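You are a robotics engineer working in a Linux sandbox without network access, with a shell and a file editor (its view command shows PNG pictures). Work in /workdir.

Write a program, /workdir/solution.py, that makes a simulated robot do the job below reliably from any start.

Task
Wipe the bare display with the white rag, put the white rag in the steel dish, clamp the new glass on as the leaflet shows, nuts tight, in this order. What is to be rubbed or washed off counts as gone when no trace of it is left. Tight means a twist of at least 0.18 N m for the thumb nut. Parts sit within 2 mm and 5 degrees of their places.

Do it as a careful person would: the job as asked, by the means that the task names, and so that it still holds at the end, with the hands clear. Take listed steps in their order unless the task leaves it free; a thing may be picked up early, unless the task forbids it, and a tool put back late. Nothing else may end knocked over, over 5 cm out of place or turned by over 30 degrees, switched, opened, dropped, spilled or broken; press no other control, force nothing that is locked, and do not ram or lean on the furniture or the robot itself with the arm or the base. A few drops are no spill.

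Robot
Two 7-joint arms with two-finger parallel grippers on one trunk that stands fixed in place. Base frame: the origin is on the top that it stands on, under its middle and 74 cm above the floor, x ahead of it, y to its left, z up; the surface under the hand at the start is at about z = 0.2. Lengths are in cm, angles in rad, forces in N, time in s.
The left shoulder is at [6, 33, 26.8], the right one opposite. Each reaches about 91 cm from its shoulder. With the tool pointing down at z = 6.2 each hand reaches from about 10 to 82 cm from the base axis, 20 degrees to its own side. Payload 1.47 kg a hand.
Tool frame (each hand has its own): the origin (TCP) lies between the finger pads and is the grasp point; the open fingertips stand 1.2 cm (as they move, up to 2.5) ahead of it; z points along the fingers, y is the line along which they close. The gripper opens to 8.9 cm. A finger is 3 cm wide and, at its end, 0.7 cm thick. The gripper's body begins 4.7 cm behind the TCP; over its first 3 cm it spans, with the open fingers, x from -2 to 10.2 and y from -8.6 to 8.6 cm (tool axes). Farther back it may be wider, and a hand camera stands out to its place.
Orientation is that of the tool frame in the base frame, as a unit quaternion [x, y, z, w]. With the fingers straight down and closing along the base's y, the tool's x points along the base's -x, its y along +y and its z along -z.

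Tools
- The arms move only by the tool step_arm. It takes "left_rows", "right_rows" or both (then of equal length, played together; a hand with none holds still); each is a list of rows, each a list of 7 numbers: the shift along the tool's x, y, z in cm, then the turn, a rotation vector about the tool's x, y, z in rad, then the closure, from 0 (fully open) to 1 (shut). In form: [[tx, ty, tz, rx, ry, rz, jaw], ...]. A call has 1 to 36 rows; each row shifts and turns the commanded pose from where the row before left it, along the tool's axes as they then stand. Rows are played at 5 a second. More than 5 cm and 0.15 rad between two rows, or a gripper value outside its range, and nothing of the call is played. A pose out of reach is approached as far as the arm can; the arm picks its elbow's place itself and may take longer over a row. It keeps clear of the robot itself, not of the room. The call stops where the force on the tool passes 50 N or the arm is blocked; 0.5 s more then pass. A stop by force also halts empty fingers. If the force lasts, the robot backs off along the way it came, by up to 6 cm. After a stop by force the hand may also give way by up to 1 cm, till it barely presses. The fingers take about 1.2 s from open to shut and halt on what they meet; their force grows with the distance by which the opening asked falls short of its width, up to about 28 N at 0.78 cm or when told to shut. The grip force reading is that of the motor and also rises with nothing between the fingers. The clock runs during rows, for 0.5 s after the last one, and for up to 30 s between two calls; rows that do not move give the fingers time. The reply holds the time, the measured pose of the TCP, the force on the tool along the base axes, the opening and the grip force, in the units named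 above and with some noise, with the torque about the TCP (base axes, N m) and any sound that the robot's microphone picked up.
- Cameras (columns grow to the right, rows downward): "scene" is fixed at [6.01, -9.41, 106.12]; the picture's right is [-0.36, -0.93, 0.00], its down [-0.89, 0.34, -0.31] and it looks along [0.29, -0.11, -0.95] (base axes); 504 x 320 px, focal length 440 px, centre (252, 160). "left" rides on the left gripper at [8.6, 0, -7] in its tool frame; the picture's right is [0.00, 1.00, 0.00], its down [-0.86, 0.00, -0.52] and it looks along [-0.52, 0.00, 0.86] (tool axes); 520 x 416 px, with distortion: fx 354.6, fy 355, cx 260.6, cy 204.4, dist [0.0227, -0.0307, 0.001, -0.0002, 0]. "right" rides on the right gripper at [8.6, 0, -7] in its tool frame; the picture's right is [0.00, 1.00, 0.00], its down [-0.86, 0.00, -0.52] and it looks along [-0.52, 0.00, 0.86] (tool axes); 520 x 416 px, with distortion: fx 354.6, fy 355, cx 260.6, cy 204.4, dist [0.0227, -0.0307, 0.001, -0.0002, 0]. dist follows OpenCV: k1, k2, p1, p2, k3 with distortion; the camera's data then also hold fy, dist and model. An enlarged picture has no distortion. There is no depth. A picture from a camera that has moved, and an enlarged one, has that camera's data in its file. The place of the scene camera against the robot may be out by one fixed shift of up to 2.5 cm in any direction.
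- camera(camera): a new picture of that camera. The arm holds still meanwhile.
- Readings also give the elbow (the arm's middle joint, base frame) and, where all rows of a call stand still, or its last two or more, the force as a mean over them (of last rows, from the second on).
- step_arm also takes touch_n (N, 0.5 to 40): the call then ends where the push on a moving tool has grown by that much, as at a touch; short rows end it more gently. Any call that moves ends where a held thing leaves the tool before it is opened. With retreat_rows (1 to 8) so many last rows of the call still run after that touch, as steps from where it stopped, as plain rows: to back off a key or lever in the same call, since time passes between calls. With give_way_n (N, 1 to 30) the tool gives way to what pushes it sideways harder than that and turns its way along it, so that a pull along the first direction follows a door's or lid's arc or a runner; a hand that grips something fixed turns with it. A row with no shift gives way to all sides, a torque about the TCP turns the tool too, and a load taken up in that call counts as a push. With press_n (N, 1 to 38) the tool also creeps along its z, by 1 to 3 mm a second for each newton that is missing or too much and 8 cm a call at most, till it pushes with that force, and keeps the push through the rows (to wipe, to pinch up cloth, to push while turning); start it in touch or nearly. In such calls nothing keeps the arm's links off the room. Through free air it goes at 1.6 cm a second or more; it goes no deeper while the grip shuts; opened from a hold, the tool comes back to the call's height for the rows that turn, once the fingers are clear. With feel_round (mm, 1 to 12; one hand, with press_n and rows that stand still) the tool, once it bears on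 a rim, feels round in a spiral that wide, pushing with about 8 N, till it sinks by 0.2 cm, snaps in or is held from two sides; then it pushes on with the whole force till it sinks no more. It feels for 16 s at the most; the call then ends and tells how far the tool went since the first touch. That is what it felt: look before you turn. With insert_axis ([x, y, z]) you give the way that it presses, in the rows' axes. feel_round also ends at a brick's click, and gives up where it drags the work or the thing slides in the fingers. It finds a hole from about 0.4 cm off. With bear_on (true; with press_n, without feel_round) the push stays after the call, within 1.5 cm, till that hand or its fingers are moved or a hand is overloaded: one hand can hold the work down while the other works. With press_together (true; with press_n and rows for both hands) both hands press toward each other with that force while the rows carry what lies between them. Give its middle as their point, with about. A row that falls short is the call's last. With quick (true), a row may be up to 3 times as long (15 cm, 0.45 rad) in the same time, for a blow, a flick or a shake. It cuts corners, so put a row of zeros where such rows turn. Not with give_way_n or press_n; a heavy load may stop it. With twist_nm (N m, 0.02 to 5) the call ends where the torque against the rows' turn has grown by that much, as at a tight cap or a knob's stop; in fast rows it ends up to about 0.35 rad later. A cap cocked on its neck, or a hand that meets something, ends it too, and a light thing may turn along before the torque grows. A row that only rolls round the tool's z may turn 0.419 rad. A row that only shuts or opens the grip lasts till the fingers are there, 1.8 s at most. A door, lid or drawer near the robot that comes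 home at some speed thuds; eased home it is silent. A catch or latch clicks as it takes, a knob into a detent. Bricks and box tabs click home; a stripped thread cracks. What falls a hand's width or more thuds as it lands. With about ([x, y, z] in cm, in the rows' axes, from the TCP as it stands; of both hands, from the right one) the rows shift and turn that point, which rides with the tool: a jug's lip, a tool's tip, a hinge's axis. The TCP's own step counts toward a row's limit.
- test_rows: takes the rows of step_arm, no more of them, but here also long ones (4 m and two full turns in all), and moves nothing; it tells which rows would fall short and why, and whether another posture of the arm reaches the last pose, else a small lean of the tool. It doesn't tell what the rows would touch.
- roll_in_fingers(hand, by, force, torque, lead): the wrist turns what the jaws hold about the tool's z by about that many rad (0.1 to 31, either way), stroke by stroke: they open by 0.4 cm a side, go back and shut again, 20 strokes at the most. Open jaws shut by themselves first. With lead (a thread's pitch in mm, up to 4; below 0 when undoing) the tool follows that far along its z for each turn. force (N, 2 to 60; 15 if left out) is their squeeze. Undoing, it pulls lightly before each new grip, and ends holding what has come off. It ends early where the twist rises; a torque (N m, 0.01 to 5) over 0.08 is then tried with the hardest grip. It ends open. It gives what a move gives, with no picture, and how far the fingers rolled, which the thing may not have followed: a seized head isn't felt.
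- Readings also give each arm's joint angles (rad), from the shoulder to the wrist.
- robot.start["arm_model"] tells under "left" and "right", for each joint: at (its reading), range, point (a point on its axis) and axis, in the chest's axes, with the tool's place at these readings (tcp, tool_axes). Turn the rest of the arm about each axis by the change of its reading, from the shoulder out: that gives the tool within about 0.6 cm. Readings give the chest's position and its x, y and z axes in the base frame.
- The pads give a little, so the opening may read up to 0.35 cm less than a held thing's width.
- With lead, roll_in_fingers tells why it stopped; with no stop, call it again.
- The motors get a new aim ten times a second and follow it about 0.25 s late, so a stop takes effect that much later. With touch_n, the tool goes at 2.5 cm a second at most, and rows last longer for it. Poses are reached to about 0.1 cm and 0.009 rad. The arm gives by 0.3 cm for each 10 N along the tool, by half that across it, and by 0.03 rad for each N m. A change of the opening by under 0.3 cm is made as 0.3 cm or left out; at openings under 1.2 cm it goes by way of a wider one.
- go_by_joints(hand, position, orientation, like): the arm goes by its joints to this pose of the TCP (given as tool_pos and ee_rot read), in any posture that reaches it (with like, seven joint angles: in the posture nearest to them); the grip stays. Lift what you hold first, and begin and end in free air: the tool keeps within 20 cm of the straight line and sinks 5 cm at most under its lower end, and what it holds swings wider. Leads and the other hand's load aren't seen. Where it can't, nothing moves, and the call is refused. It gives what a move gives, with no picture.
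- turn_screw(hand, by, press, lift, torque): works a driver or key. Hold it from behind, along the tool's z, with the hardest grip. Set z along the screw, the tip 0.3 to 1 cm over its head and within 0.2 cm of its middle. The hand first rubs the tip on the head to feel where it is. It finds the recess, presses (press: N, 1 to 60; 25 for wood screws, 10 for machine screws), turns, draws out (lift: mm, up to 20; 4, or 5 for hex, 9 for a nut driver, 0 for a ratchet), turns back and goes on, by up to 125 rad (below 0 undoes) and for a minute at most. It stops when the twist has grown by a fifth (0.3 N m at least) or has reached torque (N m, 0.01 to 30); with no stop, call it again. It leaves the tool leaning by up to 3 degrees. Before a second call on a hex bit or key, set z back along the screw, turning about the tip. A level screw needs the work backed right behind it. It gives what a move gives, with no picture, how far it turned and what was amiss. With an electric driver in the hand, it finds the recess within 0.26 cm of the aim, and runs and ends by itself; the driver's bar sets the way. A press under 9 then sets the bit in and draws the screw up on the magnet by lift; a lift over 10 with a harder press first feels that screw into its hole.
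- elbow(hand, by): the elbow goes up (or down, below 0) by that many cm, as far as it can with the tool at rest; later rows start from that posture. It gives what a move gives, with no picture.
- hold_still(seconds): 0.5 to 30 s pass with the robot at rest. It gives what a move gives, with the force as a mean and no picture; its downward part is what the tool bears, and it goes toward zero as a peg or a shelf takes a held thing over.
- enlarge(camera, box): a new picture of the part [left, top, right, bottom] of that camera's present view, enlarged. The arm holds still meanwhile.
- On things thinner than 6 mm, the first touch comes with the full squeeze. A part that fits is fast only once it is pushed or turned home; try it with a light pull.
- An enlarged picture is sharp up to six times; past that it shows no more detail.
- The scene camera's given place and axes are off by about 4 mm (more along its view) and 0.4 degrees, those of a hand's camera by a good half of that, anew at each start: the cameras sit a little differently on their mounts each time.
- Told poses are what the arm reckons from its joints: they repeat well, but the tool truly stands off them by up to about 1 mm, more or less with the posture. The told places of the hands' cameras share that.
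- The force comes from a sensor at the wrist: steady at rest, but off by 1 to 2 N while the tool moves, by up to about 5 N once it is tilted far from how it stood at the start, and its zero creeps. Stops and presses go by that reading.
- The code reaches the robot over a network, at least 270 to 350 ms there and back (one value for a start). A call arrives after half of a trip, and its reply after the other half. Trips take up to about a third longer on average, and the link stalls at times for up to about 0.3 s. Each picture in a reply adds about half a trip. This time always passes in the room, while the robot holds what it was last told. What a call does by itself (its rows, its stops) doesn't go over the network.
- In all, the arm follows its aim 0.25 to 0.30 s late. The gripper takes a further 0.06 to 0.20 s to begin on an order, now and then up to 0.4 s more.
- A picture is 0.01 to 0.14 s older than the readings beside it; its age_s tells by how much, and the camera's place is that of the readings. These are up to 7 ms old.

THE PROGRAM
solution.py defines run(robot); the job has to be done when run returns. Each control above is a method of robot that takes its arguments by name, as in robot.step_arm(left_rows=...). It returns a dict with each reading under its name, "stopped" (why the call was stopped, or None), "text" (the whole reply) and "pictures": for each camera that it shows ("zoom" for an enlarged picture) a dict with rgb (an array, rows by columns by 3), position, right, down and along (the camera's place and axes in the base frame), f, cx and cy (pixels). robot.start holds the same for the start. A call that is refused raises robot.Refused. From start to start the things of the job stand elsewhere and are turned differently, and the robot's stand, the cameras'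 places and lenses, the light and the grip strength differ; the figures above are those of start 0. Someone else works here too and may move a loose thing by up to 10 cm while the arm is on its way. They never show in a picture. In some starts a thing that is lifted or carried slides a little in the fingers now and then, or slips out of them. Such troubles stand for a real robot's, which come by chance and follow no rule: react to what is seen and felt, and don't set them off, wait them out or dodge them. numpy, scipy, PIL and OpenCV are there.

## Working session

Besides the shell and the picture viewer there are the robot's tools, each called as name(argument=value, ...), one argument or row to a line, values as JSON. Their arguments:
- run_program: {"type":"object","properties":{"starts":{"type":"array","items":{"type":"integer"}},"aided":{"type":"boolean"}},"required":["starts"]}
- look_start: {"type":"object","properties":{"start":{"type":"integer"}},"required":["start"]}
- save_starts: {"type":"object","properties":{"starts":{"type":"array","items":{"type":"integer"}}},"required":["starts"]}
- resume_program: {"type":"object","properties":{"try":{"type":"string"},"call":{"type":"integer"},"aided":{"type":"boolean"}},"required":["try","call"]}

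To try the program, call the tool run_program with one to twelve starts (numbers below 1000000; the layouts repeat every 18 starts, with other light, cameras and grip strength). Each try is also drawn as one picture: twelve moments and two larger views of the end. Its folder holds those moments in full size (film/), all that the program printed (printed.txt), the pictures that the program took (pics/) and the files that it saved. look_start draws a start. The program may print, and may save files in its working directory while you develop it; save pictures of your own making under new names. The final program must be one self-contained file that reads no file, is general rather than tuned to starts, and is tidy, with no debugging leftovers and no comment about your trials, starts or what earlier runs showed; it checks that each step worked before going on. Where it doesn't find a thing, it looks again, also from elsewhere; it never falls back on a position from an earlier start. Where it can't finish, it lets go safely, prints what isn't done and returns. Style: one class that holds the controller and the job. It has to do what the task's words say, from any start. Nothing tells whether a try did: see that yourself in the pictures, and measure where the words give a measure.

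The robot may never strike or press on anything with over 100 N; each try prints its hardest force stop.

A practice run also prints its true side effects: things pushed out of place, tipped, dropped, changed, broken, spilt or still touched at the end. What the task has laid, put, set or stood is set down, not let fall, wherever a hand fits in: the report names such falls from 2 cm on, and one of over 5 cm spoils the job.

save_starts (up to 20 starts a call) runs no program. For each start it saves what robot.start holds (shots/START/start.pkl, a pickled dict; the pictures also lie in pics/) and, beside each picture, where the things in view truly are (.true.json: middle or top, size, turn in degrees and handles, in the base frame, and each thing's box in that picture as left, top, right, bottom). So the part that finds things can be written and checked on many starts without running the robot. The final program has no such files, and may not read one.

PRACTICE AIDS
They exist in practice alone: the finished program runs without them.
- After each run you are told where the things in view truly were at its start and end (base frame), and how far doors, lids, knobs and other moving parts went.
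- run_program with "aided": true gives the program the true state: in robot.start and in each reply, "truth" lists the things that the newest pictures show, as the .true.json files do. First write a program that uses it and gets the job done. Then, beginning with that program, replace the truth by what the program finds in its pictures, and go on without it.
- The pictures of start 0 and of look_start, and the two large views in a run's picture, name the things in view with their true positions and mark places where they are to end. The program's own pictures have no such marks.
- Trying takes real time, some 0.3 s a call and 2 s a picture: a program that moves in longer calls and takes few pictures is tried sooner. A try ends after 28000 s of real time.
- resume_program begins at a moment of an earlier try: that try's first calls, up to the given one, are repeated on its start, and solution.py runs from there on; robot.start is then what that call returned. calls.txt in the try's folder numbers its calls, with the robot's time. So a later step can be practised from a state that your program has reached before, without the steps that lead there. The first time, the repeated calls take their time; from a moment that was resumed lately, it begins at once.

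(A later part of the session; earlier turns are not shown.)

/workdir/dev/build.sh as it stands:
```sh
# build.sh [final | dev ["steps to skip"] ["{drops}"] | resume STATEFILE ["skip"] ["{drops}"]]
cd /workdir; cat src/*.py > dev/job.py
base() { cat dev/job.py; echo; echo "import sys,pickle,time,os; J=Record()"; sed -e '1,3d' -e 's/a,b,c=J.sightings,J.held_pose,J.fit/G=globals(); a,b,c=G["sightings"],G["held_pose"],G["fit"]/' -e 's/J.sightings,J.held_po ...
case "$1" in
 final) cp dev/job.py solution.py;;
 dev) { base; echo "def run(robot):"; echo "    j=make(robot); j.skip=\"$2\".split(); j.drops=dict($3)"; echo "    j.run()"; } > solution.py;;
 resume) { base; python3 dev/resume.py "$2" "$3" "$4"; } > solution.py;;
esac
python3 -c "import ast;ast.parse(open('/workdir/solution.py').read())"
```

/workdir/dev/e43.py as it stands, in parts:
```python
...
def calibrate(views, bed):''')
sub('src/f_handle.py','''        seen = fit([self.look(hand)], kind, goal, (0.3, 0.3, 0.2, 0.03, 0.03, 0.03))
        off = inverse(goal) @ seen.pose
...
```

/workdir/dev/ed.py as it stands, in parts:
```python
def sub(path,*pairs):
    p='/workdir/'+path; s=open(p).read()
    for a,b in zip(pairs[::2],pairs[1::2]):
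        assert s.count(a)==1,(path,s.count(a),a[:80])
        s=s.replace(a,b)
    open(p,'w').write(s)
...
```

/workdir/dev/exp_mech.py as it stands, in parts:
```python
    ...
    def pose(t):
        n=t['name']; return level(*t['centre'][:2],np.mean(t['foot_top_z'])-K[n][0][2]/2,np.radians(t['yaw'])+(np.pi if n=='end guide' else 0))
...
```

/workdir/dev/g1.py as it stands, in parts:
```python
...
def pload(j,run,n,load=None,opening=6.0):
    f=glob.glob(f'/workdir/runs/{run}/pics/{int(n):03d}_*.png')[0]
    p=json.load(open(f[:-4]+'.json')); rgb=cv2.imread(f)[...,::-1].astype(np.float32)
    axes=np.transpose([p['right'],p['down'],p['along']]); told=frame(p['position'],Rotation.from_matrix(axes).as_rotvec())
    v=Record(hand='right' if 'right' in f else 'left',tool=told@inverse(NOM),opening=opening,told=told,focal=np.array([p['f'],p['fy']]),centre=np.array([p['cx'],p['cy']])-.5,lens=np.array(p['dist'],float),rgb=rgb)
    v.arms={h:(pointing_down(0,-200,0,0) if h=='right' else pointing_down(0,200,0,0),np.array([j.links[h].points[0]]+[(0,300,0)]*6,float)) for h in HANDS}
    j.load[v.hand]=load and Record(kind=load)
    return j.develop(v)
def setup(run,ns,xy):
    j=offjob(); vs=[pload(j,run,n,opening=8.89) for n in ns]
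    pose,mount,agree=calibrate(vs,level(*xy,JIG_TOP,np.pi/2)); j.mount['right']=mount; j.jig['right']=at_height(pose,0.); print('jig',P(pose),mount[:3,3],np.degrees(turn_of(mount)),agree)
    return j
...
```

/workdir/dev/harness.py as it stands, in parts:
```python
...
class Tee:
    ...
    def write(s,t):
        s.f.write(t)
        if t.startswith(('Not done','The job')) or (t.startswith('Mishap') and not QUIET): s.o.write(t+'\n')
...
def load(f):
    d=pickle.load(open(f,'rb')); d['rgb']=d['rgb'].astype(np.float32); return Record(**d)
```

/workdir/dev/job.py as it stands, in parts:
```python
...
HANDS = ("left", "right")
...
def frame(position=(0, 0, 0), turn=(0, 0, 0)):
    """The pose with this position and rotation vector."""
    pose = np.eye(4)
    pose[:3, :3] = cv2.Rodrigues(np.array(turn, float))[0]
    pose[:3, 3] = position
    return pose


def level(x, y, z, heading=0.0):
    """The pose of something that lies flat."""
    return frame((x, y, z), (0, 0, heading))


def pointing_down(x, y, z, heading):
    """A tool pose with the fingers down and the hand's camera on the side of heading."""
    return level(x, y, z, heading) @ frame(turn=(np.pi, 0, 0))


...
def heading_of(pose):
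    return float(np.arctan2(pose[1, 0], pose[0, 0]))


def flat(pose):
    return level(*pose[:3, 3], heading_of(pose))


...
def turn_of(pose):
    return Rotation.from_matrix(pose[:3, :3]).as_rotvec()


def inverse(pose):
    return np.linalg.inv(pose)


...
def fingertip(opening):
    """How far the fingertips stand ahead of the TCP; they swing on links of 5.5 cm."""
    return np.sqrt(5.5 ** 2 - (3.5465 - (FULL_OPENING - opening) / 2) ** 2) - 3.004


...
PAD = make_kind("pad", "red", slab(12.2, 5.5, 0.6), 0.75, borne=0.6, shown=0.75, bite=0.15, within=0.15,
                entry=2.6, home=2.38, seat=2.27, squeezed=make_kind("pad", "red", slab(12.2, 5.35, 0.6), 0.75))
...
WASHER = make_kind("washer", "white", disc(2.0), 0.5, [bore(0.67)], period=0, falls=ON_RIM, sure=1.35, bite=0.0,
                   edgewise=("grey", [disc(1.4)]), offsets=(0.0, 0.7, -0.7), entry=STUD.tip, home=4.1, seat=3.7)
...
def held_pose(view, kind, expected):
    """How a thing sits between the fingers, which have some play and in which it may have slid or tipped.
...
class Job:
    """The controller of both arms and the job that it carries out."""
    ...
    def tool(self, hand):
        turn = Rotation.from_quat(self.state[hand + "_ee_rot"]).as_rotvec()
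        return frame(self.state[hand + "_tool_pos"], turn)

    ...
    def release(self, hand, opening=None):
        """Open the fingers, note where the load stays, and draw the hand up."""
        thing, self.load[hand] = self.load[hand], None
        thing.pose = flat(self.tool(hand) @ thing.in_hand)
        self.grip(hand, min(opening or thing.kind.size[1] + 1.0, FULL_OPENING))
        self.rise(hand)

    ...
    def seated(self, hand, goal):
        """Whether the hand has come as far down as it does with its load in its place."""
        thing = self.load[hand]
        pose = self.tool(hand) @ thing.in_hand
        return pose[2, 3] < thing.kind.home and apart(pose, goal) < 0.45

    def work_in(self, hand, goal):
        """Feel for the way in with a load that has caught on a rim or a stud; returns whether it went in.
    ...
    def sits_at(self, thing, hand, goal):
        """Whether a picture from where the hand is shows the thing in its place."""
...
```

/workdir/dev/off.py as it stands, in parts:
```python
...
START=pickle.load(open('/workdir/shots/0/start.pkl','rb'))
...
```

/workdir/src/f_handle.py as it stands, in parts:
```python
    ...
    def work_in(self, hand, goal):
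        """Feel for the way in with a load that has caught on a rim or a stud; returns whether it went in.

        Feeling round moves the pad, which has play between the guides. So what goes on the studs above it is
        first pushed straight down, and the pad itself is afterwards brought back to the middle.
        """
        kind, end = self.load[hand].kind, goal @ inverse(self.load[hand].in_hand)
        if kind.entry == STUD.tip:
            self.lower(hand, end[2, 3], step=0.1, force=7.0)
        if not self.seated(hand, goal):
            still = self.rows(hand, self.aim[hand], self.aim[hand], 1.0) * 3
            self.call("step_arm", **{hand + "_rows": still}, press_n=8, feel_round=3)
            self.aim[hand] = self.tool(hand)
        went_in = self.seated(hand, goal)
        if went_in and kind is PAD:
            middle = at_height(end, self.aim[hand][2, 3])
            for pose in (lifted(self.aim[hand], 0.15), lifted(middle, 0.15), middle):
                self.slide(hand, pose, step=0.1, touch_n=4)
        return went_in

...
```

```bash
cd /workdir/dev; cat > g12.py <<'E'
from g1 import *
S={}
for run,xy,n,kind,t,op in (('045_start612',(28,-25),183,PAD,332.6,5.35),('044_start605',(28,-20),279,WASHER,484.4,1.9)):
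    j=setup(run,(21,23,26,28),xy); jig=j.jig['right']
    v=pload(j,run,n,kind,op); ih=inverse(pointing_down(0,0,kind.bite+fingertip(kind.held),0))
    h=held_pose(v,kind.squeezed or kind,v.tool@ih); p=flat(h.pose); up=v.tool@inverse(flat(v.tool)@frame(turn=(np.pi,0,0)))
    ih=inverse(v.tool)@frame(h.pose[:3,3],turn_of(up@p)); rel=inverse(jig)@p
    goal=jig@level(round(rel[0,3]/9.6)*9.6,0,kind.seat,round(heading_of(rel)/(np.pi/4))*np.pi/4)
    print(P(v.tool),P(h.pose),P(goal),h.support)
    S[t]=(kind.name,ih.tolist(),goal.tolist(),j.mount['right'].tolist())
open('../solution.py','w').write(open('job.py').read()+f'''
def run(robot):
    S={S!r}
    name,ih,goal,mount=S[min(S,key=lambda t:abs(t-robot.start["time"]))]
    class R:
        start=dict(robot.start,arm_model={ {h:{k:np.asarray(x).tolist() for k,x in m.items()} for h,m in START["arm_model"].items() if h in HANDS}!r})
        def __getattr__(s,n): return getattr(robot,n)
    j=Job(R()); kind=PAD if name=="pad" else WASHER; goal=np.array(goal); j.mount["right"]=np.array(mount)
    thing=j.load["right"]=Record(kind=kind,in_hand=np.array(ih),pose=goal); j.opening["right"]=kind.held-kind.squeeze
    def show(tag):
        r=robot.camera(camera="right")
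        print(tag,[(t["name"][-6:],t["centre"]) for t in r["truth"] if t["name"] in("silicone pad","pressure plate","nylon washer") and t["centre"][2]>2])
    call=j.call
    def logged(c,**a):
        r=call(c,**a); print(" ",r["time"],[k for k in a if "rows" not in k],r["right_tool_pos"],r["right_wrist_force"],(r["stopped"] or "")[:40]); return r
    j.call=logged
    show("before"); print("seated",j.seated("right",goal),"in",j.work_in("right",goal)); j.release("right")
    print("sits",j.sits_at(thing,"right",goal),np.round((inverse(goal)@thing.pose)[:3,3],2)); show("after")
''')
E
python3 g12.py; python3 -m py_compile ../solution.py
```

```text
jig (28.11 -25.08 1.40 89.8° t0.0) [ 0.09 -0.15 -0.22] [0.05 0.17 0.07] 1.0
(28.07 -25.11 5.50 -90.2° t0.2) (28.08 -25.18 3.17 -90.2° t0.1) (28.11 -25.08 2.27 -90.2° t0.0) 1.0
jig (27.97 -19.88 1.40 90.0° t0.0) [ 0.06 -0.25 -0.12] [ 0.03 -0.01 -0.03] 1.0
(27.98 -10.13 8.79 89.8° t0.3) (28.04 -10.22 6.30 89.8° t1.5) (27.98 -10.28 3.70 90.0° t0.0) 0.8125
```

resume_program(
  try="045_start612",
  call=154,
  aided=true,
)

```text
start 612: the program ran to its end; ended at 351 s after 9 calls; force stops 0; side effects: none; picture: runs/047_start612/film.png
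truly, at the start (base frame, cm): white rag middle [38.9, -31.4, 1.5], its own corners [[40.5, -28.7, 2.2], [41.4, -29.4, 1.6], [41.2, -29.4, 1.0], [39.9, -29.1, 0.5]], 31% lying open; bare display middle [25.2, -6.4, 1.5], turned -3.0 degrees; dish top [41.5, -19.8, 0.6], turned -90.0 degrees; end guide middle [29.3, -68.9, 0.7], turned 98.0 degrees; cover glass middle [25.8, 4.6, 1.4], turned -3.0 degrees; silicone pad middle [39.5, -45.8, 0.6], turned 40.0 degrees; pressure plate middle [19.2, -51.3, 0.6], turned 13.0 degrees; nylon washer middle [39.6, -36.8, 0.5], turned -12.0 degrees; nylon washer middle [34.6, -54.9, 0.5], turned 113.0 degrees; thumb nut middle [47.2, -4.2, 0.9], turned 62.0 degrees; thumb nut middle [42.7, 9.1, 0.9], turned -75.0 degrees; steel dish middle [41.5, -19.8, 1.3], turned -90.0 degrees; glass rest middle [25.6, -0.4, 0.8], turned -93.0 degrees; leaflet middle [61.4, -36.8, 13.5], turned -101.0 degrees
truly, at the end (base frame, cm): white rag middle [42.6, -20.8, 1.4], its own corners [[42.6, -25.0, 0.9], [41.7, -25.5, 1.6], [38.1, -19.1, 1.0], [40.1, -17.8, 0.9]], 58% lying open; dish top [41.5, -19.8, 0.6], turned -90.0 degrees; end guide middle [27.9, -31.6, 2.0], turned -90.0 degrees; cover glass middle [28.0, -25.1, 2.2], turned -90.0 degrees; silicone pad middle [28.1, -25.1, 2.6], turned 90.0 degrees; pressure plate middle [19.2, -51.3, 0.6], turned 13.0 degrees; nylon washer middle [34.6, -54.9, 0.5], turned 113.0 degrees; thumb nut middle [47.2, -4.2, 0.9], turned 62.0 degrees; thumb nut middle [42.7, 9.1, 0.9], turned -75.0 degrees; steel dish middle [41.5, -19.8, 1.3], turned -90.0 degrees; glass rest middle [25.6, -0.4, 0.8], turned -93.0 degrees; leaflet middle [61.4, -36.8, 13.5], turned -101.0 degrees
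before [('ne pad', [28.0, -25.2, 2.8])]
  343.0 ['press_n', 'feel_round'] [27.86, -25.03, 4.5] [0.4, -0.8, 0.7] stopped in row 3 (right hand): it sank a
  344.3 ['touch_n'] [27.82, -25.02, 4.61] [-0.3, -0.4, -0.6] 
  345.7 ['touch_n'] [28.04, -24.99, 4.64] [-0.3, -0.3, -0.2] 
  347.0 ['touch_n'] [28.07, -24.99, 4.51] [-0.5, -0.5, -0.3] 
seated False in True
  348.4 [] [28.08, -24.99, 4.51] [-0.5, -0.5, 0.1] 
  349.9 [] [28.06, -24.97, 9.82] [-0.3, -0.4, 0.2] 
sits True [-0.09  0.11 -0.09]
after [('ne pad', [28.1, -25.1, 2.6])]
```

resume_program(
  try="044_start605",
  call=243,
  aided=true,
)

```text
start 605: the program ran to its end; ended at 507 s after 7 calls; force stops 0; side effects: none; picture: runs/048_start605/film.png
truly, at the start (base frame, cm): white rag middle [38.9, -26.4, 1.5], its own corners [[40.5, -23.7, 2.2], [41.4, -24.4, 1.6], [41.2, -24.4, 1.0], [39.9, -24.1, 0.5]], 31% lying open; bare display middle [20.2, 2.6, 1.5], turned -13.0 degrees; dish top [41.5, -14.8, 0.6], turned -90.0 degrees; end guide middle [35.1, -59.5, 0.8], turned -66.0 degrees; cover glass middle [22.6, 13.3, 1.4], turned -13.0 degrees; silicone pad middle [45.2, -41.7, 0.6], turned 129.0 degrees; pressure plate middle [19.5, -58.3, 0.6], turned 133.0 degrees; nylon washer middle [21.1, -38.6, 0.5], turned 57.0 degrees; nylon washer middle [48.1, -56.0, 0.5], turned 157.0 degrees; thumb nut middle [36.7, 17.1, 0.9], turned 102.0 degrees; thumb nut middle [22.1, -6.9, 0.9], turned -56.0 degrees; steel dish middle [41.5, -14.8, 1.3], turned -90.0 degrees; leaflet middle [64.3, -27.4, 13.5], turned -88.0 degrees; glass rest middle [21.5, 8.5, 0.8], turned -103.0 degrees
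truly, at the end (base frame, cm): white rag middle [42.1, -13.5, 1.3], its own corners [[45.9, -10.8, 1.8], [45.6, -11.3, 2.4], [42.4, -18.0, 1.7], [43.0, -17.7, 1.2]], 56% lying open; dish top [41.5, -14.8, 0.6], turned -90.0 degrees; end guide middle [28.0, -26.6, 2.0], turned -90.0 degrees; silicone pad middle [28.1, -20.1, 2.6], turned 90.0 degrees; pressure plate middle [27.9, -20.0, 3.6], turned 90.0 degrees; nylon washer middle [27.9, -10.4, 3.8], turned 113.0 degrees; nylon washer middle [28.0, -29.7, 4.7], turned 22.0 degrees; thumb nut middle [36.7, 17.1, 0.9], turned 102.0 degrees; thumb nut middle [22.1, -6.9, 0.9], turned -56.0 degrees; steel dish middle [41.5, -14.8, 1.3], turned -90.0 degrees; glass rest middle [21.5, 8.5, 0.8], turned -103.0 degrees; leaflet middle [64.3, -27.4, 13.5], turned -88.0 degrees; stock carton middle [65.1, 31.4, 7.5], turned 3.0 degrees; stock carton middle [65.3, 31.7, 4.5], turned 0.0 degrees
before [('ne pad', [28.1, -20.1, 2.6]), (' plate', [28.0, -20.0, 3.3]), ('washer', [28.0, -10.3, 6.0]), ('washer', [28.0, -29.5, 4.0])]
  486.7 ['touch_n'] [28.06, -10.28, 8.21] [-0.5, -0.5, -0.2] stopped in row 4 (right hand): the force
  502.8 ['press_n', 'feel_round'] [27.94, -10.02, 6.01] [-0.2, -0.4, 4.8] stopped in row 3 (right hand): it sank a
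seated False in True
  504.9 [] [27.92, -10.01, 6.11] [0.1, 0.4, 0.0] 
  506.2 [] [27.9, -10.06, 9.65] [0.2, 0.5, -0.1] 
sits True [0.13 0.05 0.05]
after [('ne pad', [28.1, -20.1, 2.6]), (' plate', [27.9, -20.0, 3.6]), ('washer', [27.9, -10.4, 3.8]), ('washer', [28.0, -29.7, 4.7])]
```

```bash
cd /workdir; sh dev/build.sh final; for r in $(ls -d runs/* | tail -2); do echo $r; cat $r/printed.txt; done
```

```text
runs/047_start612
before [('ne pad', [28.0, -25.2, 2.8])]
  343.0 ['press_n', 'feel_round'] [27.86, -25.03, 4.5] [0.4, -0.8, 0.7] stopped in row 3 (right hand): it sank a
  344.3 ['touch_n'] [27.82, -25.02, 4.61] [-0.3, -0.4, -0.6] 
  345.7 ['touch_n'] [28.04, -24.99, 4.64] [-0.3, -0.3, -0.2] 
  347.0 ['touch_n'] [28.07, -24.99, 4.51] [-0.5, -0.5, -0.3] 
seated False in True
  348.4 [] [28.08, -24.99, 4.51] [-0.5, -0.5, 0.1] 
  349.9 [] [28.06, -24.97, 9.82] [-0.3, -0.4, 0.2] 
sits True [-0.09  0.11 -0.09]
after [('ne pad', [28.1, -25.1, 2.6])]
runs/048_start605
before [('ne pad', [28.1, -20.1, 2.6]), (' plate', [28.0, -20.0, 3.3]), ('washer', [28.0, -10.3, 6.0]), ('washer', [28.0, -29.5, 4.0])]
  486.7 ['touch_n'] [28.06, -10.28, 8.21] [-0.5, -0.5, -0.2] stopped in row 4 (right hand): the force
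  502.8 ['press_n', 'feel_round'] [27.94, -10.02, 6.01] [-0.2, -0.4, 4.8] stopped in row 3 (right hand): it sank a
seated False in True
  504.9 [] [27.92, -10.01, 6.11] [0.1, 0.4, 0.0] 
  506.2 [] [27.9, -10.06, 9.65] [0.2, 0.5, -0.1] 
sits True [0.13 0.05 0.05]
after [('ne pad', [28.1, -20.1, 2.6]), (' plate', [27.9, -20.0, 3.6]), ('washer', [27.9, -10.4, 3.8]), ('washer', [28.0, -29.7, 4.7])]
```

```bash
cd /workdir/dev; python3 - <<'E'
from ed import *
sub('src/f_handle.py','''        Feeling round moves the pad, which has play between the guides. So what goes on the studs above it is
        first pushed straight down, and the pad itself is afterwards brought back to the middle.
''','''        Feeling round bears on what lies below and ends off the middle. So what goes on the studs is first pushed
        straight down, and the pad, which has play between the guides, is afterwards brought back to the middle.
''')
E
cd /workdir; sh dev/build.sh final; awk 'length>120' solution.py; diff dev/final_v7.py solution.py; cp solution.py dev/final_v8.py; cp -r src dev/src_v8; md5sum solution.py
```

```text
201c201,202
<     under which it has gone in; seat, the height at which it ends.
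---
>     under which it has gone in; seat, the height at which it ends; within, how far off its place it may be seen
>     (a part that pins, studs or guides hold closely is either in its place or clearly out of it).
208c209
<                   offsets=(0.0, 1.3, -1.3, 2.6, -2.6))
---
>                   offsets=(0.0, 1.3, -1.3, 2.6, -2.6), within=0.25)
233c234
< PAD = make_kind("pad", "red", slab(12.2, 5.5, 0.6), 0.75, borne=0.6, shown=0.75, bite=0.15,
---
> PAD = make_kind("pad", "red", slab(12.2, 5.5, 0.6), 0.75, borne=0.6, shown=0.75, bite=0.15, within=0.15,
1504c1505
<         """Lower the load into its place on the jig, feeling for the way in if it bears on a rim."""
---
>         """Lower the load into its place on the jig, working it in if it catches on the way."""
1507,1511d1507
< 
<         def seated():
<             pose = self.tool(hand) @ thing.in_hand
<             return pose[2, 3] < kind.home and apart(pose, goal) < 0.45
< 
1522,1526c1518
<             if not seated():
<                 still = self.rows(hand, self.aim[hand], self.aim[hand], 1.0) * 3
<                 self.call("step_arm", **{hand + "_rows": still}, press_n=8, feel_round=3)
<                 self.aim[hand] = self.tool(hand)
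<             if seated():
---
>             if self.seated(hand, goal) or self.work_in(hand, goal):
1530a1523,1548
>     def seated(self, hand, goal):
>         """Whether the hand has come as far down as it does with its load in its place."""
>         thing = self.load[hand]
>         pose = self.tool(hand) @ thing.in_hand
>         return pose[2, 3] < thing.kind.home and apart(pose, goal) < 0.45
> 
>     def work_in(self, hand, goal):
>         """Feel for the way in with a load that has caught on a rim or a stud; returns whether it went in.
> 
>         Feeling round bears on what lies below and ends off the middle. So what goes on the studs is first pushed
>         straight down, and the pad, which has play between the guides, is afterwards brought back to the middle.
>         """
>         kind, end = self.load[hand].kind, goal @ inverse(self.load[hand].in_hand)
>         if kind.entry == STUD.tip:
>             self.lower(hand, end[2, 3], step=0.1, force=7.0)
>         if not self.seated(hand, goal):
>             still = self.rows(hand, self.aim[hand], self.aim[hand], 1.0) * 3
>             self.call("step_arm", **{hand + "_rows": still}, press_n=8, feel_round=3)
>             self.aim[hand] = self.tool(hand)
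>         went_in = self.seated(hand, goal)
>         if went_in and kind is PAD:
>             middle = at_height(end, self.aim[hand][2, 3])
>             for pose in (lifted(self.aim[hand], 0.15), lifted(middle, 0.15), middle):
>                 self.slide(hand, pose, step=0.1, touch_n=4)
>         return went_in
> 
1539c1557
<         return np.hypot(*off[:2, 3]) < 0.25 and abs(off[2, 3]) < 0.35 and tilt_of(off) * kind.size[0] < 0.45
---
>         return np.hypot(*off[:2, 3]) < kind.within and abs(off[2, 3]) < 0.35 and tilt_of(off) * kind.size[0] < 0.45
680aacba0f867ad379ca0d8edb9d8dfb  solution.py
```

run_program(
  starts=[659,660,661,662,663,664,665,666,667,668,669,671],
)

```text
start 659: the program ran to its end; ended at 993 s after 327 calls; force stops 0; side effects: none; picture: runs/049_start659/film.png
truly, at the start (base frame, cm): white rag middle [38.9, -26.4, 1.5], its own corners [[40.5, -23.7, 2.2], [41.4, -24.4, 1.6], [41.2, -24.4, 1.0], [39.9, -24.1, 0.5]], 31% lying open; bare display middle [20.2, 2.6, 1.5], turned -13.0 degrees; dish top [41.5, -14.8, 0.6], turned -90.0 degrees; end guide middle [35.1, -59.5, 0.8], turned -66.0 degrees; cover glass middle [22.6, 13.3, 1.4], turned -13.0 degrees; silicone pad middle [45.2, -41.7, 0.6], turned 129.0 degrees; pressure plate middle [19.5, -58.3, 0.6], turned 133.0 degrees; nylon washer middle [48.1, -56.0, 0.5], turned 157.0 degrees; thumb nut middle [36.7, 17.1, 0.9], turned 102.0 degrees; thumb nut middle [22.1, -6.9, 0.9], turned -56.0 degrees; steel dish middle [41.5, -14.8, 1.3], turned -90.0 degrees; glass rest middle [21.5, 8.5, 0.8], turned -103.0 degrees; leaflet middle [64.3, -27.4, 13.5], turned -88.0 degrees
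truly, at the end (base frame, cm): white rag middle [41.8, -16.5, 1.3], its own corners [[38.9, -20.2, 1.6], [39.1, -19.6, 2.6], [40.3, -12.3, 1.6], [39.6, -12.8, 1.1]], 55% lying open; bare display middle [28.0, -20.1, 2.0], turned -90.0 degrees; dish top [41.5, -14.8, 0.6], turned -90.0 degrees; end guide middle [28.0, -26.6, 2.0], turned -90.0 degrees; cover glass middle [27.9, -20.1, 2.2], turned -90.0 degrees; silicone pad middle [27.8, -20.0, 2.6], turned 90.0 degrees; pressure plate middle [28.0, -20.1, 3.3], turned 90.0 degrees; nylon washer middle [28.0, -10.3, 4.0], turned 112.0 degrees; thumb nut middle [28.0, -10.4, 4.9], turned 104.0 degrees; thumb nut middle [28.0, -29.6, 5.0], turned 6.0 degrees; stock carton middle [65.1, 31.4, 7.5], turned 3.0 degrees; stock carton middle [65.3, 31.7, 4.5], turned 0.0 degrees
The job is done.

start 660: the program ran to its end; ended at 968 s after 312 calls; force stops 0; side effects: none; picture: runs/049_start660/film.png
truly, at the start (base frame, cm): white rag middle [38.9, -21.4, 1.5], its own corners [[40.6, -18.7, 2.2], [41.4, -19.4, 1.6], [41.2, -19.4, 1.0], [39.9, -19.1, 0.5]], 31% lying open; bare display middle [24.4, 1.8, 1.5], turned 17.0 degrees; dish top [41.5, -9.8, 0.6], turned -90.0 degrees; end guide middle [47.0, -45.8, 0.8], turned 50.0 degrees; cover glass middle [21.3, 12.3, 1.4], turned 17.0 degrees; silicone pad middle [35.6, -36.0, 0.6], turned -113.0 degrees; pressure plate middle [24.7, -41.2, 0.6], turned -86.0 degrees; nylon washer middle [45.3, -21.4, 0.5], turned 79.0 degrees; nylon washer middle [39.3, -26.2, 0.5], turned -143.0 degrees; thumb nut middle [19.3, -18.8, 0.8], turned 79.0 degrees; thumb nut middle [45.1, 1.0, 0.9], turned -46.0 degrees; leaflet middle [63.0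, -8.0, 13.5], turned -80.0 degrees; steel dish middle [41.5, -9.8, 1.3], turned -90.0 degrees; glass rest middle [22.7, 7.5, 0.8], turned -73.0 degrees; stock carton middle [65.1, 36.4, 7.5], turned 3.0 degrees
truly, at the end (base frame, cm): white rag middle [40.8, -10.4, 1.4], its own corners [[43.4, -6.4, 1.6], [42.5, -7.0, 3.1], [43.2, -13.8, 1.7], [43.6, -14.0, 1.1]], 56% lying open; bare display middle [28.0, -15.0, 2.0], turned -90.0 degrees; dish top [41.5, -9.8, 0.6], turned -90.0 degrees; end guide middle [28.0, -21.6, 2.0], turned -90.0 degrees; cover glass middle [27.9, -15.0, 2.2], turned 90.0 degrees; silicone pad middle [27.9, -15.0, 2.6], turned -90.0 degrees; pressure plate middle [28.0, -15.0, 3.3], turned -90.0 degrees; thumb nut middle [28.0, -24.6, 4.9], turned 21.0 degrees; thumb nut middle [28.0, -5.4, 4.9], turned 148.0 degrees; stock carton middle [65.1, 36.4, 7.5], turned 3.0 degrees; stock carton middle [65.3, 36.7, 4.5], turned 0.0 degrees; stock carton middle [65.5, 37.0, 1.5], turned -2.0 degrees
Mishap: the fingers did not close on the washer.
Mishap: the nut hangs askew in the fingers.
The job is done.

start 661: the program ran to its end; ended at 927 s after 304 calls; force stops 0; side effects: none; picture: runs/049_start661/film.png
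truly, at the start (base frame, cm): white rag middle [33.9, -26.4, 1.5], its own corners [[35.5, -23.7, 2.2], [36.4, -24.4, 1.6], [36.2, -24.4, 1.0], [34.9, -24.1, 0.5]], 31% lying open; bare display middle [17.8, 0.0, 1.5], turned 12.0 degrees; dish top [36.5, -14.8, 0.6], turned -90.0 degrees; end guide middle [36.7, -34.2, 0.8], turned 88.0 degrees; cover glass middle [15.5, 10.7, 1.4], turned 12.0 degrees; silicone pad middle [37.4, -56.5, 0.6], turned 94.0 degrees; pressure plate middle [17.2, -48.2, 0.6], turned -100.0 degrees; nylon washer middle [26.2, -54.5, 0.5], turned -86.0 degrees; nylon washer middle [31.4, -45.3, 0.5], turned -173.0 degrees; thumb nut middle [34.7, 22.3, 0.9], turned -3.0 degrees; thumb nut middle [14.7, -17.3, 0.9], turned -105.0 degrees; steel dish middle [36.5, -14.8, 1.3], turned -90.0 degrees; glass rest middle [16.5, 5.8, 0.8], turned -78.0 degrees
truly, at the end (base frame, cm): white rag middle [36.8, -13.3, 1.3], its own corners [[40.6, -10.3, 1.5], [40.1, -11.1, 2.6], [37.2, -17.7, 1.6], [37.9, -17.4, 1.2]], 55% lying open; dish top [36.5, -14.8, 0.6], turned -90.0 degrees; end guide middle [23.0, -26.6, 2.0], turned -90.0 degrees; cover glass middle [23.0, -20.1, 2.2], turned 90.0 degrees; silicone pad middle [23.0, -20.0, 2.6], turned 90.0 degrees; pressure plate middle [22.9, -19.9, 3.4], turned -90.0 degrees; nylon washer middle [23.0, -10.4, 3.9], turned -153.0 degrees; thumb nut middle [23.0, -10.4, 4.9], turned -115.0 degrees; thumb nut middle [23.0, -29.6, 5.0], turned -146.0 degrees; stock carton middle [60.1, 31.4, 7.5], turned 3.0 degrees; stock carton middle [60.3, 31.7, 4.5], turned 0.0 degrees; stock carton middle [60.5, 32.0, 1.5], turned -2.0 degrees
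Mishap: the nut hangs askew in the fingers.
The job is done.

start 662: the program ran to its end; ended at 901 s after 295 calls; force stops 0; side effects: none; picture: runs/049_start662/film.png
truly, at the start (base frame, cm): white rag middle [33.9, -21.3, 1.5], its own corners [[35.6, -18.7, 2.2], [36.4, -19.4, 1.6], [36.2, -19.4, 1.0], [34.9, -19.1, 0.5]], 31% lying open; bare display middle [28.3, 7.0, 1.5], turned 31.0 degrees; dish top [36.1, -10.9, 0.6], turned -18.0 degrees; end guide middle [39.8, -43.7, 0.8], turned -175.0 degrees; cover glass middle [22.6, 16.4, 1.4], turned 31.0 degrees; silicone pad middle [27.3, -40.3, 0.6], turned -94.0 degrees; pressure plate middle [18.0, -47.7, 0.6], turned -87.0 degrees; nylon washer middle [17.0, -2.6, 0.5], turned -121.0 degrees; nylon washer middle [38.3, -53.1, 0.5], turned -129.0 degrees; thumb nut middle [14.8, -15.5, 0.9], turned -29.0 degrees; thumb nut middle [44.6, 6.3, 0.9], turned -127.0 degrees; leaflet middle [59.5, -13.7, 13.5], turned -93.0 degrees; steel dish middle [36.1, -10.9, 1.3], turned -18.0 degrees; glass rest middle [25.2, 12.1, 0.8], turned -59.0 degrees
truly, at the end (base frame, cm): white rag middle [35.0, -10.2, 1.3], its own corners [[34.2, -5.6, 1.5], [34.6, -6.3, 2.8], [39.1, -11.9, 1.6], [39.3, -11.2, 1.1]], 56% lying open; bare display middle [23.0, -15.0, 2.0], turned -90.0 degrees; dish top [36.1, -10.9, 0.6], turned -18.0 degrees; end guide middle [23.0, -21.5, 2.0], turned -90.0 degrees; cover glass middle [23.0, -15.0, 2.2], turned 90.0 degrees; silicone pad middle [23.1, -14.9, 2.6], turned -90.0 degrees; pressure plate middle [23.0, -15.0, 3.3], turned -90.0 degrees; thumb nut middle [23.0, -24.6, 5.0], turned 32.0 degrees; thumb nut middle [23.0, -5.4, 4.9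], turned 42.0 degrees; stock carton middle [60.1, 36.4, 7.5], turned 3.0 degrees; stock carton middle [60.3, 36.7, 4.5], turned 0.0 degrees; stock carton middle [60.5, 37.0, 1.5], turned -2.0 degrees; glass rest middle [25.2, 12.1, 0.8], turned -59.0 degrees
Mishap: the nut hangs askew in the fingers.
The job is done.

start 663: the program ran to its end; ended at 908 s after 305 calls; force stops 0; side effects: none; picture: runs/049_start663/film.png
truly, at the start (base frame, cm): white rag middle [38.9, -26.3, 1.5], its own corners [[40.6, -23.7, 2.2], [41.4, -24.4, 1.6], [41.2, -24.4, 1.0], [39.9, -24.1, 0.5]], 31% lying open; bare display middle [26.7, -0.6, 1.5], turned -13.0 degrees; dish top [41.5, -14.8, 0.6], turned -90.0 degrees; end guide middle [46.0, -61.6, 0.8], turned -14.0 degrees; cover glass middle [29.3, 10.1, 1.4], turned -13.0 degrees; silicone pad middle [41.4, -42.4, 0.6], turned 31.0 degrees; pressure plate middle [23.0, -48.8, 0.6], turned -118.0 degrees; nylon washer middle [40.6, -31.6, 0.5], turned 1.0 degrees; nylon washer middle [27.6, -63.5, 0.4], turned 55.0 degrees; thumb nut middle [47.6, -2.9, 0.9], turned 118.0 degrees; thumb nut middle [53.4, 0.3, 0.9], turned 134.0 degrees; steel dish middle [41.5, -14.8, 1.3], turned -90.0 degrees; glass rest middle [28.1, 5.2, 0.8], turned -103.0 degrees; leaflet middle [62.5, -25.6, 13.5], turned -94.0 degrees
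truly, at the end (base frame, cm): white rag middle [41.6, -13.1, 1.5], its own corners [[45.5, -10.3, 1.8], [44.9, -11.1, 3.0], [42.0, -17.5, 1.6], [42.7, -17.2, 1.1]], 54% lying open; dish top [41.5, -14.8, 0.6], turned -90.0 degrees; end guide middle [28.0, -26.5, 2.0], turned -90.0 degrees; cover glass middle [28.0, -20.0, 2.2], turned -90.0 degrees; silicone pad middle [28.1, -20.1, 2.6], turned 90.0 degrees; pressure plate middle [28.0, -20.0, 3.4], turned -90.0 degrees; nylon washer middle [27.9, -10.4, 3.9], turned 2.0 degrees; thumb nut middle [28.0, -10.4, 4.9], turned -111.0 degrees; stock carton middle [65.1, 31.4, 7.5], turned 3.0 degrees; stock carton middle [65.3, 31.7, 4.5], turned 0.0 degrees
Mishap: the washer hangs askew in the fingers.
The job is done.

start 664: the program ran to its end; ended at 933 s after 299 calls; force stops 0; side effects: none; picture: runs/049_start664/film.png
truly, at the start (base frame, cm): white rag middle [38.9, -21.4, 1.5], its own corners [[40.6, -18.7, 2.2], [41.4, -19.4, 1.6], [41.2, -19.4, 1.0], [39.9, -19.1, 0.5]], 31% lying open; bare display middle [19.6, 3.1, 1.4], turned 3.0 degrees; dish top [41.5, -9.8, 0.6], turned -90.0 degrees; end guide middle [29.0, -53.7, 0.8], turned 104.0 degrees; cover glass middle [19.1, 14.1, 1.3], turned 3.0 degrees; silicone pad middle [29.5, -42.3, 0.6], turned -101.0 degrees; pressure plate middle [20.0, -42.8, 0.6], turned -85.0 degrees; nylon washer middle [32.0, 6.1, 0.5], turned 7.0 degrees; nylon washer middle [38.4, -31.4, 0.5], turned 49.0 degrees; thumb nut middle [50.7, 5.0, 0.9], turned -113.0 degrees; thumb nut middle [35.0, 13.0, 0.9], turned -165.0 degrees; leaflet middle [62.7, -26.5, 13.5], turned -104.0 degrees; glass rest middle [19.4, 9.1, 0.7], turned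 -87.0 degrees; steel dish middle [41.5, -9.8, 1.3], turned -90.0 degrees
truly, at the end (base frame, cm): white rag middle [42.3, -9.1, 1.4], its own corners [[46.0, -7.4, 2.6], [45.7, -7.3, 3.2], [42.3, -13.5, 1.8], [42.6, -13.5, 1.2]], 54% lying open; dish top [41.5, -9.8, 0.6], turned -90.0 degrees; end guide middle [28.0, -21.6, 2.0], turned -90.0 degrees; silicone pad middle [28.0, -15.0, 2.6], turned -90.0 degrees; pressure plate middle [27.9, -14.9, 3.3], turned -90.0 degrees; nylon washer middle [28.0, -5.3, 4.0], turned -53.0 degrees; thumb nut middle [28.0, -24.6, 4.9], turned 62.0 degrees; thumb nut middle [28.0, -5.4, 4.9], turned 48.0 degrees; stock carton middle [65.1, 36.4, 7.5], turned 3.0 degrees; stock carton middle [65.3, 36.7, 4.5], turned 0.0 degrees; stock carton middle [65.5, 37.0, 1.5], turned -2.0 degrees
Mishap: the pressure plate slipped out of the fingers.
The job is done.

start 665: the program ran to its end; ended at 930 s after 281 calls; force stops 0; side effects: none; picture: runs/049_start665/film.png
truly, at the start (base frame, cm): white rag middle [38.9, -31.3, 1.5], its own corners [[40.6, -28.7, 2.2], [41.4, -29.4, 1.6], [41.2, -29.4, 1.0], [39.9, -29.1, 0.5]], 31% lying open; bare display middle [19.5, -3.3, 1.5], turned -31.0 degrees; dish top [41.5, -19.8, 0.6], turned -90.0 degrees; end guide middle [41.9, -43.8, 0.8], turned -18.0 degrees; cover glass middle [25.1, 6.1, 1.4], turned -31.0 degrees; silicone pad middle [33.0, -43.2, 0.6], turned -86.0 degrees; pressure plate middle [19.4, -61.4, 0.6], turned 166.0 degrees; nylon washer middle [50.3, -60.1, 0.5], turned 61.0 degrees; nylon washer middle [40.3, -59.9, 0.5], turned 155.0 degrees; thumb nut middle [30.2, 15.9, 0.9], turned 10.0 degrees; thumb nut middle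 [31.8, -12.1, 0.9], turned 9.0 degrees; leaflet middle [58.9, -28.2, 13.5], turned -87.0 degrees; steel dish middle [41.5, -19.8, 1.3], turned -90.0 degrees; glass rest middle [22.6, 1.8, 0.8], turned -121.0 degrees
truly, at the end (base frame, cm): white rag middle [41.7, -21.8, 1.6], its own corners [[39.3, -25.3, 0.9], [38.6, -25.4, 1.9], [39.0, -17.9, 1.4], [40.9, -17.9, 1.1]], 55% lying open; bare display middle [28.0, -25.0, 2.0], turned -90.0 degrees; dish top [41.5, -19.8, 0.6], turned -90.0 degrees; end guide middle [28.0, -31.5, 2.0], turned -90.0 degrees; silicone pad middle [28.0, -25.0, 2.6], turned -90.0 degrees; pressure plate middle [28.0, -25.0, 3.3], turned 90.0 degrees; thumb nut middle [28.0, -15.4, 4.9], turned 165.0 degrees; thumb nut middle [28.0, -34.6, 5.0], turned 120.0 degrees
The job is done.

start 666: the program ran to its end; ended at 881 s after 286 calls; force stops 0; side effects: none; picture: runs/049_start666/film.png
truly, at the start (base frame, cm): white rag middle [38.9, -31.4, 1.5], its own corners [[40.5, -28.7, 2.2], [41.4, -29.4, 1.6], [41.2, -29.4, 1.0], [39.9, -29.1, 0.5]], 31% lying open; bare display middle [25.2, -6.4, 1.5], turned -3.0 degrees; dish top [41.5, -19.8, 0.6], turned -90.0 degrees; end guide middle [29.3, -68.9, 0.7], turned 98.0 degrees; cover glass middle [25.8, 4.6, 1.4], turned -3.0 degrees; silicone pad middle [39.5, -45.8, 0.6], turned 40.0 degrees; pressure plate middle [19.2, -51.3, 0.6], turned 13.0 degrees; nylon washer middle [39.6, -36.8, 0.5], turned -12.0 degrees; nylon washer middle [34.6, -54.9, 0.5], turned 113.0 degrees; thumb nut middle [47.2, -4.2, 0.9], turned 62.0 degrees; thumb nut middle [42.7, 9.1, 0.9], turned -75.0 degrees; leaflet middle [61.4, -36.8, 13.5], turned -101.0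 degrees; steel dish middle [41.5, -19.8, 1.3], turned -90.0 degrees; glass rest middle [25.6, -0.4, 0.8], turned -93.0 degrees; stock carton middle [65.1, 26.4, 7.5], turned 3.0 degrees
truly, at the end (base frame, cm): white rag middle [40.5, -20.0, 2.3], its own corners [[38.4, -21.9, 2.5], [36.4, -19.6, 2.8], [37.1, -18.0, 1.0], [40.6, -20.7, 0.9]], 42% lying open; bare display middle [27.9, -25.1, 2.0], turned -90.0 degrees; dish top [41.5, -19.8, 0.6], turned -90.0 degrees; end guide middle [28.0, -31.6, 2.0], turned -90.0 degrees; cover glass middle [27.9, -25.0, 2.2], turned -90.0 degrees; silicone pad middle [27.9, -25.1, 2.6], turned 89.0 degrees; pressure plate middle [28.0, -25.1, 3.4], turned 90.0 degrees; thumb nut middle [28.0, -34.6, 5.0], turned 9.0 degrees; thumb nut middle [28.0, -15.4, 4.9], turned -11.0 degrees
The job is done.

start 667: the program ran to its end; ended at 916 s after 309 calls; force stops 0; side effects: none; picture: runs/049_start667/film.png
truly, at the start (base frame, cm): white rag middle [38.9, -26.4, 1.5], its own corners [[40.5, -23.7, 2.2], [41.4, -24.4, 1.6], [41.2, -24.4, 1.0], [39.9, -24.1, 0.5]], 31% lying open; bare display middle [27.8, 4.2, 1.5], turned -7.0 degrees; dish top [41.5, -14.8, 0.6], turned -90.0 degrees; end guide middle [29.4, -52.3, 0.8], turned -50.0 degrees; cover glass middle [29.2, 15.1, 1.4], turned -7.0 degrees; silicone pad middle [44.2, -38.4, 0.6], turned -108.0 degrees; pressure plate middle [19.9, -42.8, 0.6], turned -97.0 degrees; nylon washer middle [52.5, -52.1, 0.5], turned 175.0 degrees; nylon washer middle [36.5, -57.0, 0.5], turned 56.0 degrees; thumb nut middle [40.3, 7.3, 0.9], turned -169.0 degrees; thumb nut middle [45.6, -4.8, 0.9], turned -149.0 degrees; steel dish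 middle [41.5, -14.8, 1.3], turned -90.0 degrees; glass rest middle [28.6, 10.1, 0.8], turned -97.0 degrees; leaflet middle [64.0, -27.3, 13.5], turned -98.0 degrees; stock carton middle [65.1, 31.4, 7.5], turned 3.0 degrees; stock carton middle [65.3, 31.7, 4.5], turned 0.0 degrees
truly, at the end (base frame, cm): white rag middle [41.6, -14.5, 1.3], its own corners [[44.8, -11.1, 1.5], [44.3, -11.4, 2.1], [42.8, -18.5, 1.7], [43.4, -18.6, 1.2]], 54% lying open; dish top [41.5, -14.8, 0.6], turned -90.0 degrees; end guide middle [28.0, -26.5, 2.0], turned -90.0 degrees; silicone pad middle [28.0, -20.0, 2.6], turned -90.0 degrees; pressure plate middle [28.0, -20.0, 3.3], turned -90.0 degrees; thumb nut middle [28.0, -10.4, 4.9], turned -17.0 degrees; thumb nut middle [28.0, -29.6, 5.0], turned -19.0 degrees; stock carton middle [65.1, 31.4, 7.5], turned 3.0 degrees; glass rest middle [28.6, 10.1, 0.8], turned -97.0 degrees; stock carton middle [65.3, 31.7, 4.5], turned 0.0 degrees
Mishap: the glass does not sit in its place.
The job is done.

start 668: the program ran to its end; ended at 947 s after 311 calls; force stops 0; side effects: none; picture: runs/049_start668/film.png
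truly, at the start (base frame, cm): white rag middle [38.9, -26.4, 1.5], its own corners [[40.5, -23.7, 2.2], [41.4, -24.4, 1.6], [41.2, -24.4, 1.0], [39.9, -24.1, 0.5]], 31% lying open; bare display middle [35.2, -1.9, 1.5], turned 10.0 degrees; dish top [43.8, -14.9, 0.6], turned 91.0 degrees; end guide middle [33.5, -56.5, 0.8], turned -88.0 degrees; cover glass middle [33.2, 8.9, 1.4], turned 10.0 degrees; silicone pad middle [37.1, -40.1, 0.6], turned -91.0 degrees; pressure plate middle [21.6, -49.5, 0.6], turned -107.0 degrees; nylon washer middle [35.1, -49.5, 0.5], turned 21.0 degrees; nylon washer middle [49.0, -32.2, 0.5], turned 99.0 degrees; thumb nut middle [46.5, -4.2, 0.9], turned 55.0 degrees; thumb nut middle [20.2, -12.3, 0.9], turned 162.0 degrees; glass rest middle [34.1, 4.0, 0.8], turned -80.0 degrees; steel dish middle [43.8, -14.9, 1.3], turned 91.0 degrees; leaflet middle [65.0, -17.6, 13.5], turned -95.0 degrees; stock carton middle [65.1, 31.4, 7.5], turned 3.0 degrees; stock carton middle [65.3, 31.7, 4.5], turned 0.0 degrees
truly, at the end (base frame, cm): white rag middle [43.5, -15.5, 1.3], its own corners [[46.6, -12.0, 1.0], [45.7, -12.2, 2.8], [45.1, -19.3, 1.9], [45.7, -19.5, 1.4]], 54% lying open; bare display middle [28.0, -20.0, 2.0], turned -90.0 degrees; dish top [43.8, -14.9, 0.6], turned 91.0 degrees; end guide middle [28.0, -26.5, 2.0], turned -90.0 degrees; silicone pad middle [28.0, -20.0, 2.6], turned -90.0 degrees; pressure plate middle [28.1, -20.0, 3.4], turned -90.0 degrees; nylon washer middle [28.0, -10.4, 4.0], turned 54.0 degrees; thumb nut middle [28.0, -10.4, 4.9], turned -113.0 degrees; thumb nut middle [28.0, -29.6, 5.0], turned -101.0 degrees; stock carton middle [65.1, 31.4, 7.5], turned 3.0 degrees; stock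 carton middle [65.3, 31.7, 4.5], turned 0.0 degrees
Mishap: the end guide slipped out of the fingers.
The job is done.

start 669: the program ran to its end; ended at 853 s after 273 calls; force stops 0; side effects: none; picture: runs/049_start669/film.png
truly, at the start (base frame, cm): white rag middle [38.9, -26.3, 1.5], its own corners [[40.6, -23.7, 2.2], [41.4, -24.4, 1.6], [41.2, -24.4, 1.0], [39.9, -24.1, 0.5]], 31% lying open; bare display middle [30.9, 2.0, 1.5], turned 15.0 degrees; dish top [42.5, -16.5, 0.6], turned 175.0 degrees; end guide middle [31.0, -55.4, 0.8], turned -175.0 degrees; cover glass middle [28.0, 12.6, 1.4], turned 15.0 degrees; silicone pad middle [35.2, -41.1, 0.6], turned -68.0 degrees; pressure plate middle [21.7, -45.0, 0.6], turned -90.0 degrees; nylon washer middle [42.0, -7.1, 0.5], turned -74.0 degrees; nylon washer middle [47.0, -25.6, 0.5], turned -15.0 degrees; thumb nut middle [45.0, -35.9, 0.9], turned 165.0 degrees; thumb nut middle [46.1, 0.9, 0.9], turned -15.0 degrees; steel dish middle [42.5, -16.5, 1.3], turned 175.0 degrees; glass rest middle [29.3, 7.8, 0.8], turned -75.0 degrees; leaflet middle [63.2, -24.7, 13.5], turned -83.0 degrees; stock carton middle [65.1, 31.4, 7.5], turned 3.0 degrees
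truly, at the end (base frame, cm): white rag middle [42.6, -16.9, 1.3], its own corners [[39.1, -13.6, 1.3], [39.5, -14.0, 2.0], [46.6, -15.7, 1.7], [46.7, -15.0, 1.2]], 55% lying open; bare display middle [28.0, -20.0, 2.0], turned -90.0 degrees; dish top [42.5, -16.5, 0.6], turned 175.0 degrees; end guide middle [28.0, -26.5, 2.0], turned -90.0 degrees; cover glass middle [28.0, -20.0, 2.2], turned 90.0 degrees; silicone pad middle [28.1, -20.0, 2.6], turned -91.0 degrees; pressure plate middle [28.0, -20.0, 3.4], turned -90.0 degrees; nylon washer middle [28.0, -10.3, 4.0], turned -119.0 degrees; nylon washer middle [27.9, -29.6, 4.0], turned -3.0 degrees; thumb nut middle [28.0, -29.6, 5.0], turned 34.0 degrees; thumb nut middle [28.0, -10.4, 4.9], turned 164.0 degrees; stock carton middle [65.1, 31.4, 7.5], turned 3.0 degrees; stock carton middle [65.3, 31.7, 4.5], turned 0.0 degrees
The job is done.

start 671: the program ran to its end; ended at 895 s after 305 calls; force stops 0; side effects: none; picture: runs/049_start671/film.png
truly, at the start (base frame, cm): white rag middle [38.9, -26.3, 1.5], its own corners [[40.6, -23.7, 2.2], [41.4, -24.4, 1.6], [41.2, -24.4, 1.0], [39.9, -24.1, 0.5]], 31% lying open; bare display middle [23.1, -2.0, 1.5], turned -16.0 degrees; dish top [42.9, -11.6, 0.6], turned 78.0 degrees; end guide middle [48.1, -54.6, 0.8], turned 160.0 degrees; cover glass middle [26.1, 8.6, 1.4], turned -16.0 degrees; silicone pad middle [37.7, -39.7, 0.6], turned -85.0 degrees; pressure plate middle [19.5, -45.9, 0.6], turned -97.0 degrees; nylon washer middle [45.0, -24.9, 0.5], turned 22.0 degrees; nylon washer middle [35.7, -64.8, 0.3], turned -153.0 degrees; thumb nut middle [26.2, 20.7, 0.9], turned -111.0 degrees; thumb nut middle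 [39.9, 11.8, 0.9], turned -20.0 degrees; steel dish middle [42.9, -11.6, 1.3], turned 78.0 degrees; leaflet middle [63.4, -11.7, 13.5], turned -83.0 degrees; glass rest middle [24.7, 3.8, 0.8], turned -106.0 degrees; heat tape roll middle [68.5, -72.0, 1.0], turned -90.0 degrees
truly, at the end (base frame, cm): white rag middle [43.3, -9.6, 1.5], its own corners [[47.5, -7.6, 2.1], [46.8, -8.1, 2.9], [42.9, -14.0, 1.5], [43.7, -13.7, 1.0]], 55% lying open; dish top [42.9, -11.6, 0.6], turned 78.0 degrees; end guide middle [28.0, -26.5, 2.0], turned -90.0 degrees; cover glass middle [28.0, -20.0, 2.2], turned -90.0 degrees; silicone pad middle [28.0, -20.0, 2.6], turned -90.0 degrees; pressure plate middle [28.0, -20.0, 3.3], turned -90.0 degrees; nylon washer middle [27.9, -10.4, 4.0], turned 7.0 degrees; thumb nut middle [28.0, -10.4, 4.9], turned -82.0 degrees; thumb nut middle [28.0, -29.6, 5.0], turned 94.0 degrees; stock carton middle [65.1, 31.4, 7.5], turned 3.0 degrees; stock carton middle [65.3, 31.7, 4.5], turned 0.0 degrees
Mishap: the pressure plate does not sit in its place.
The job is done.
```

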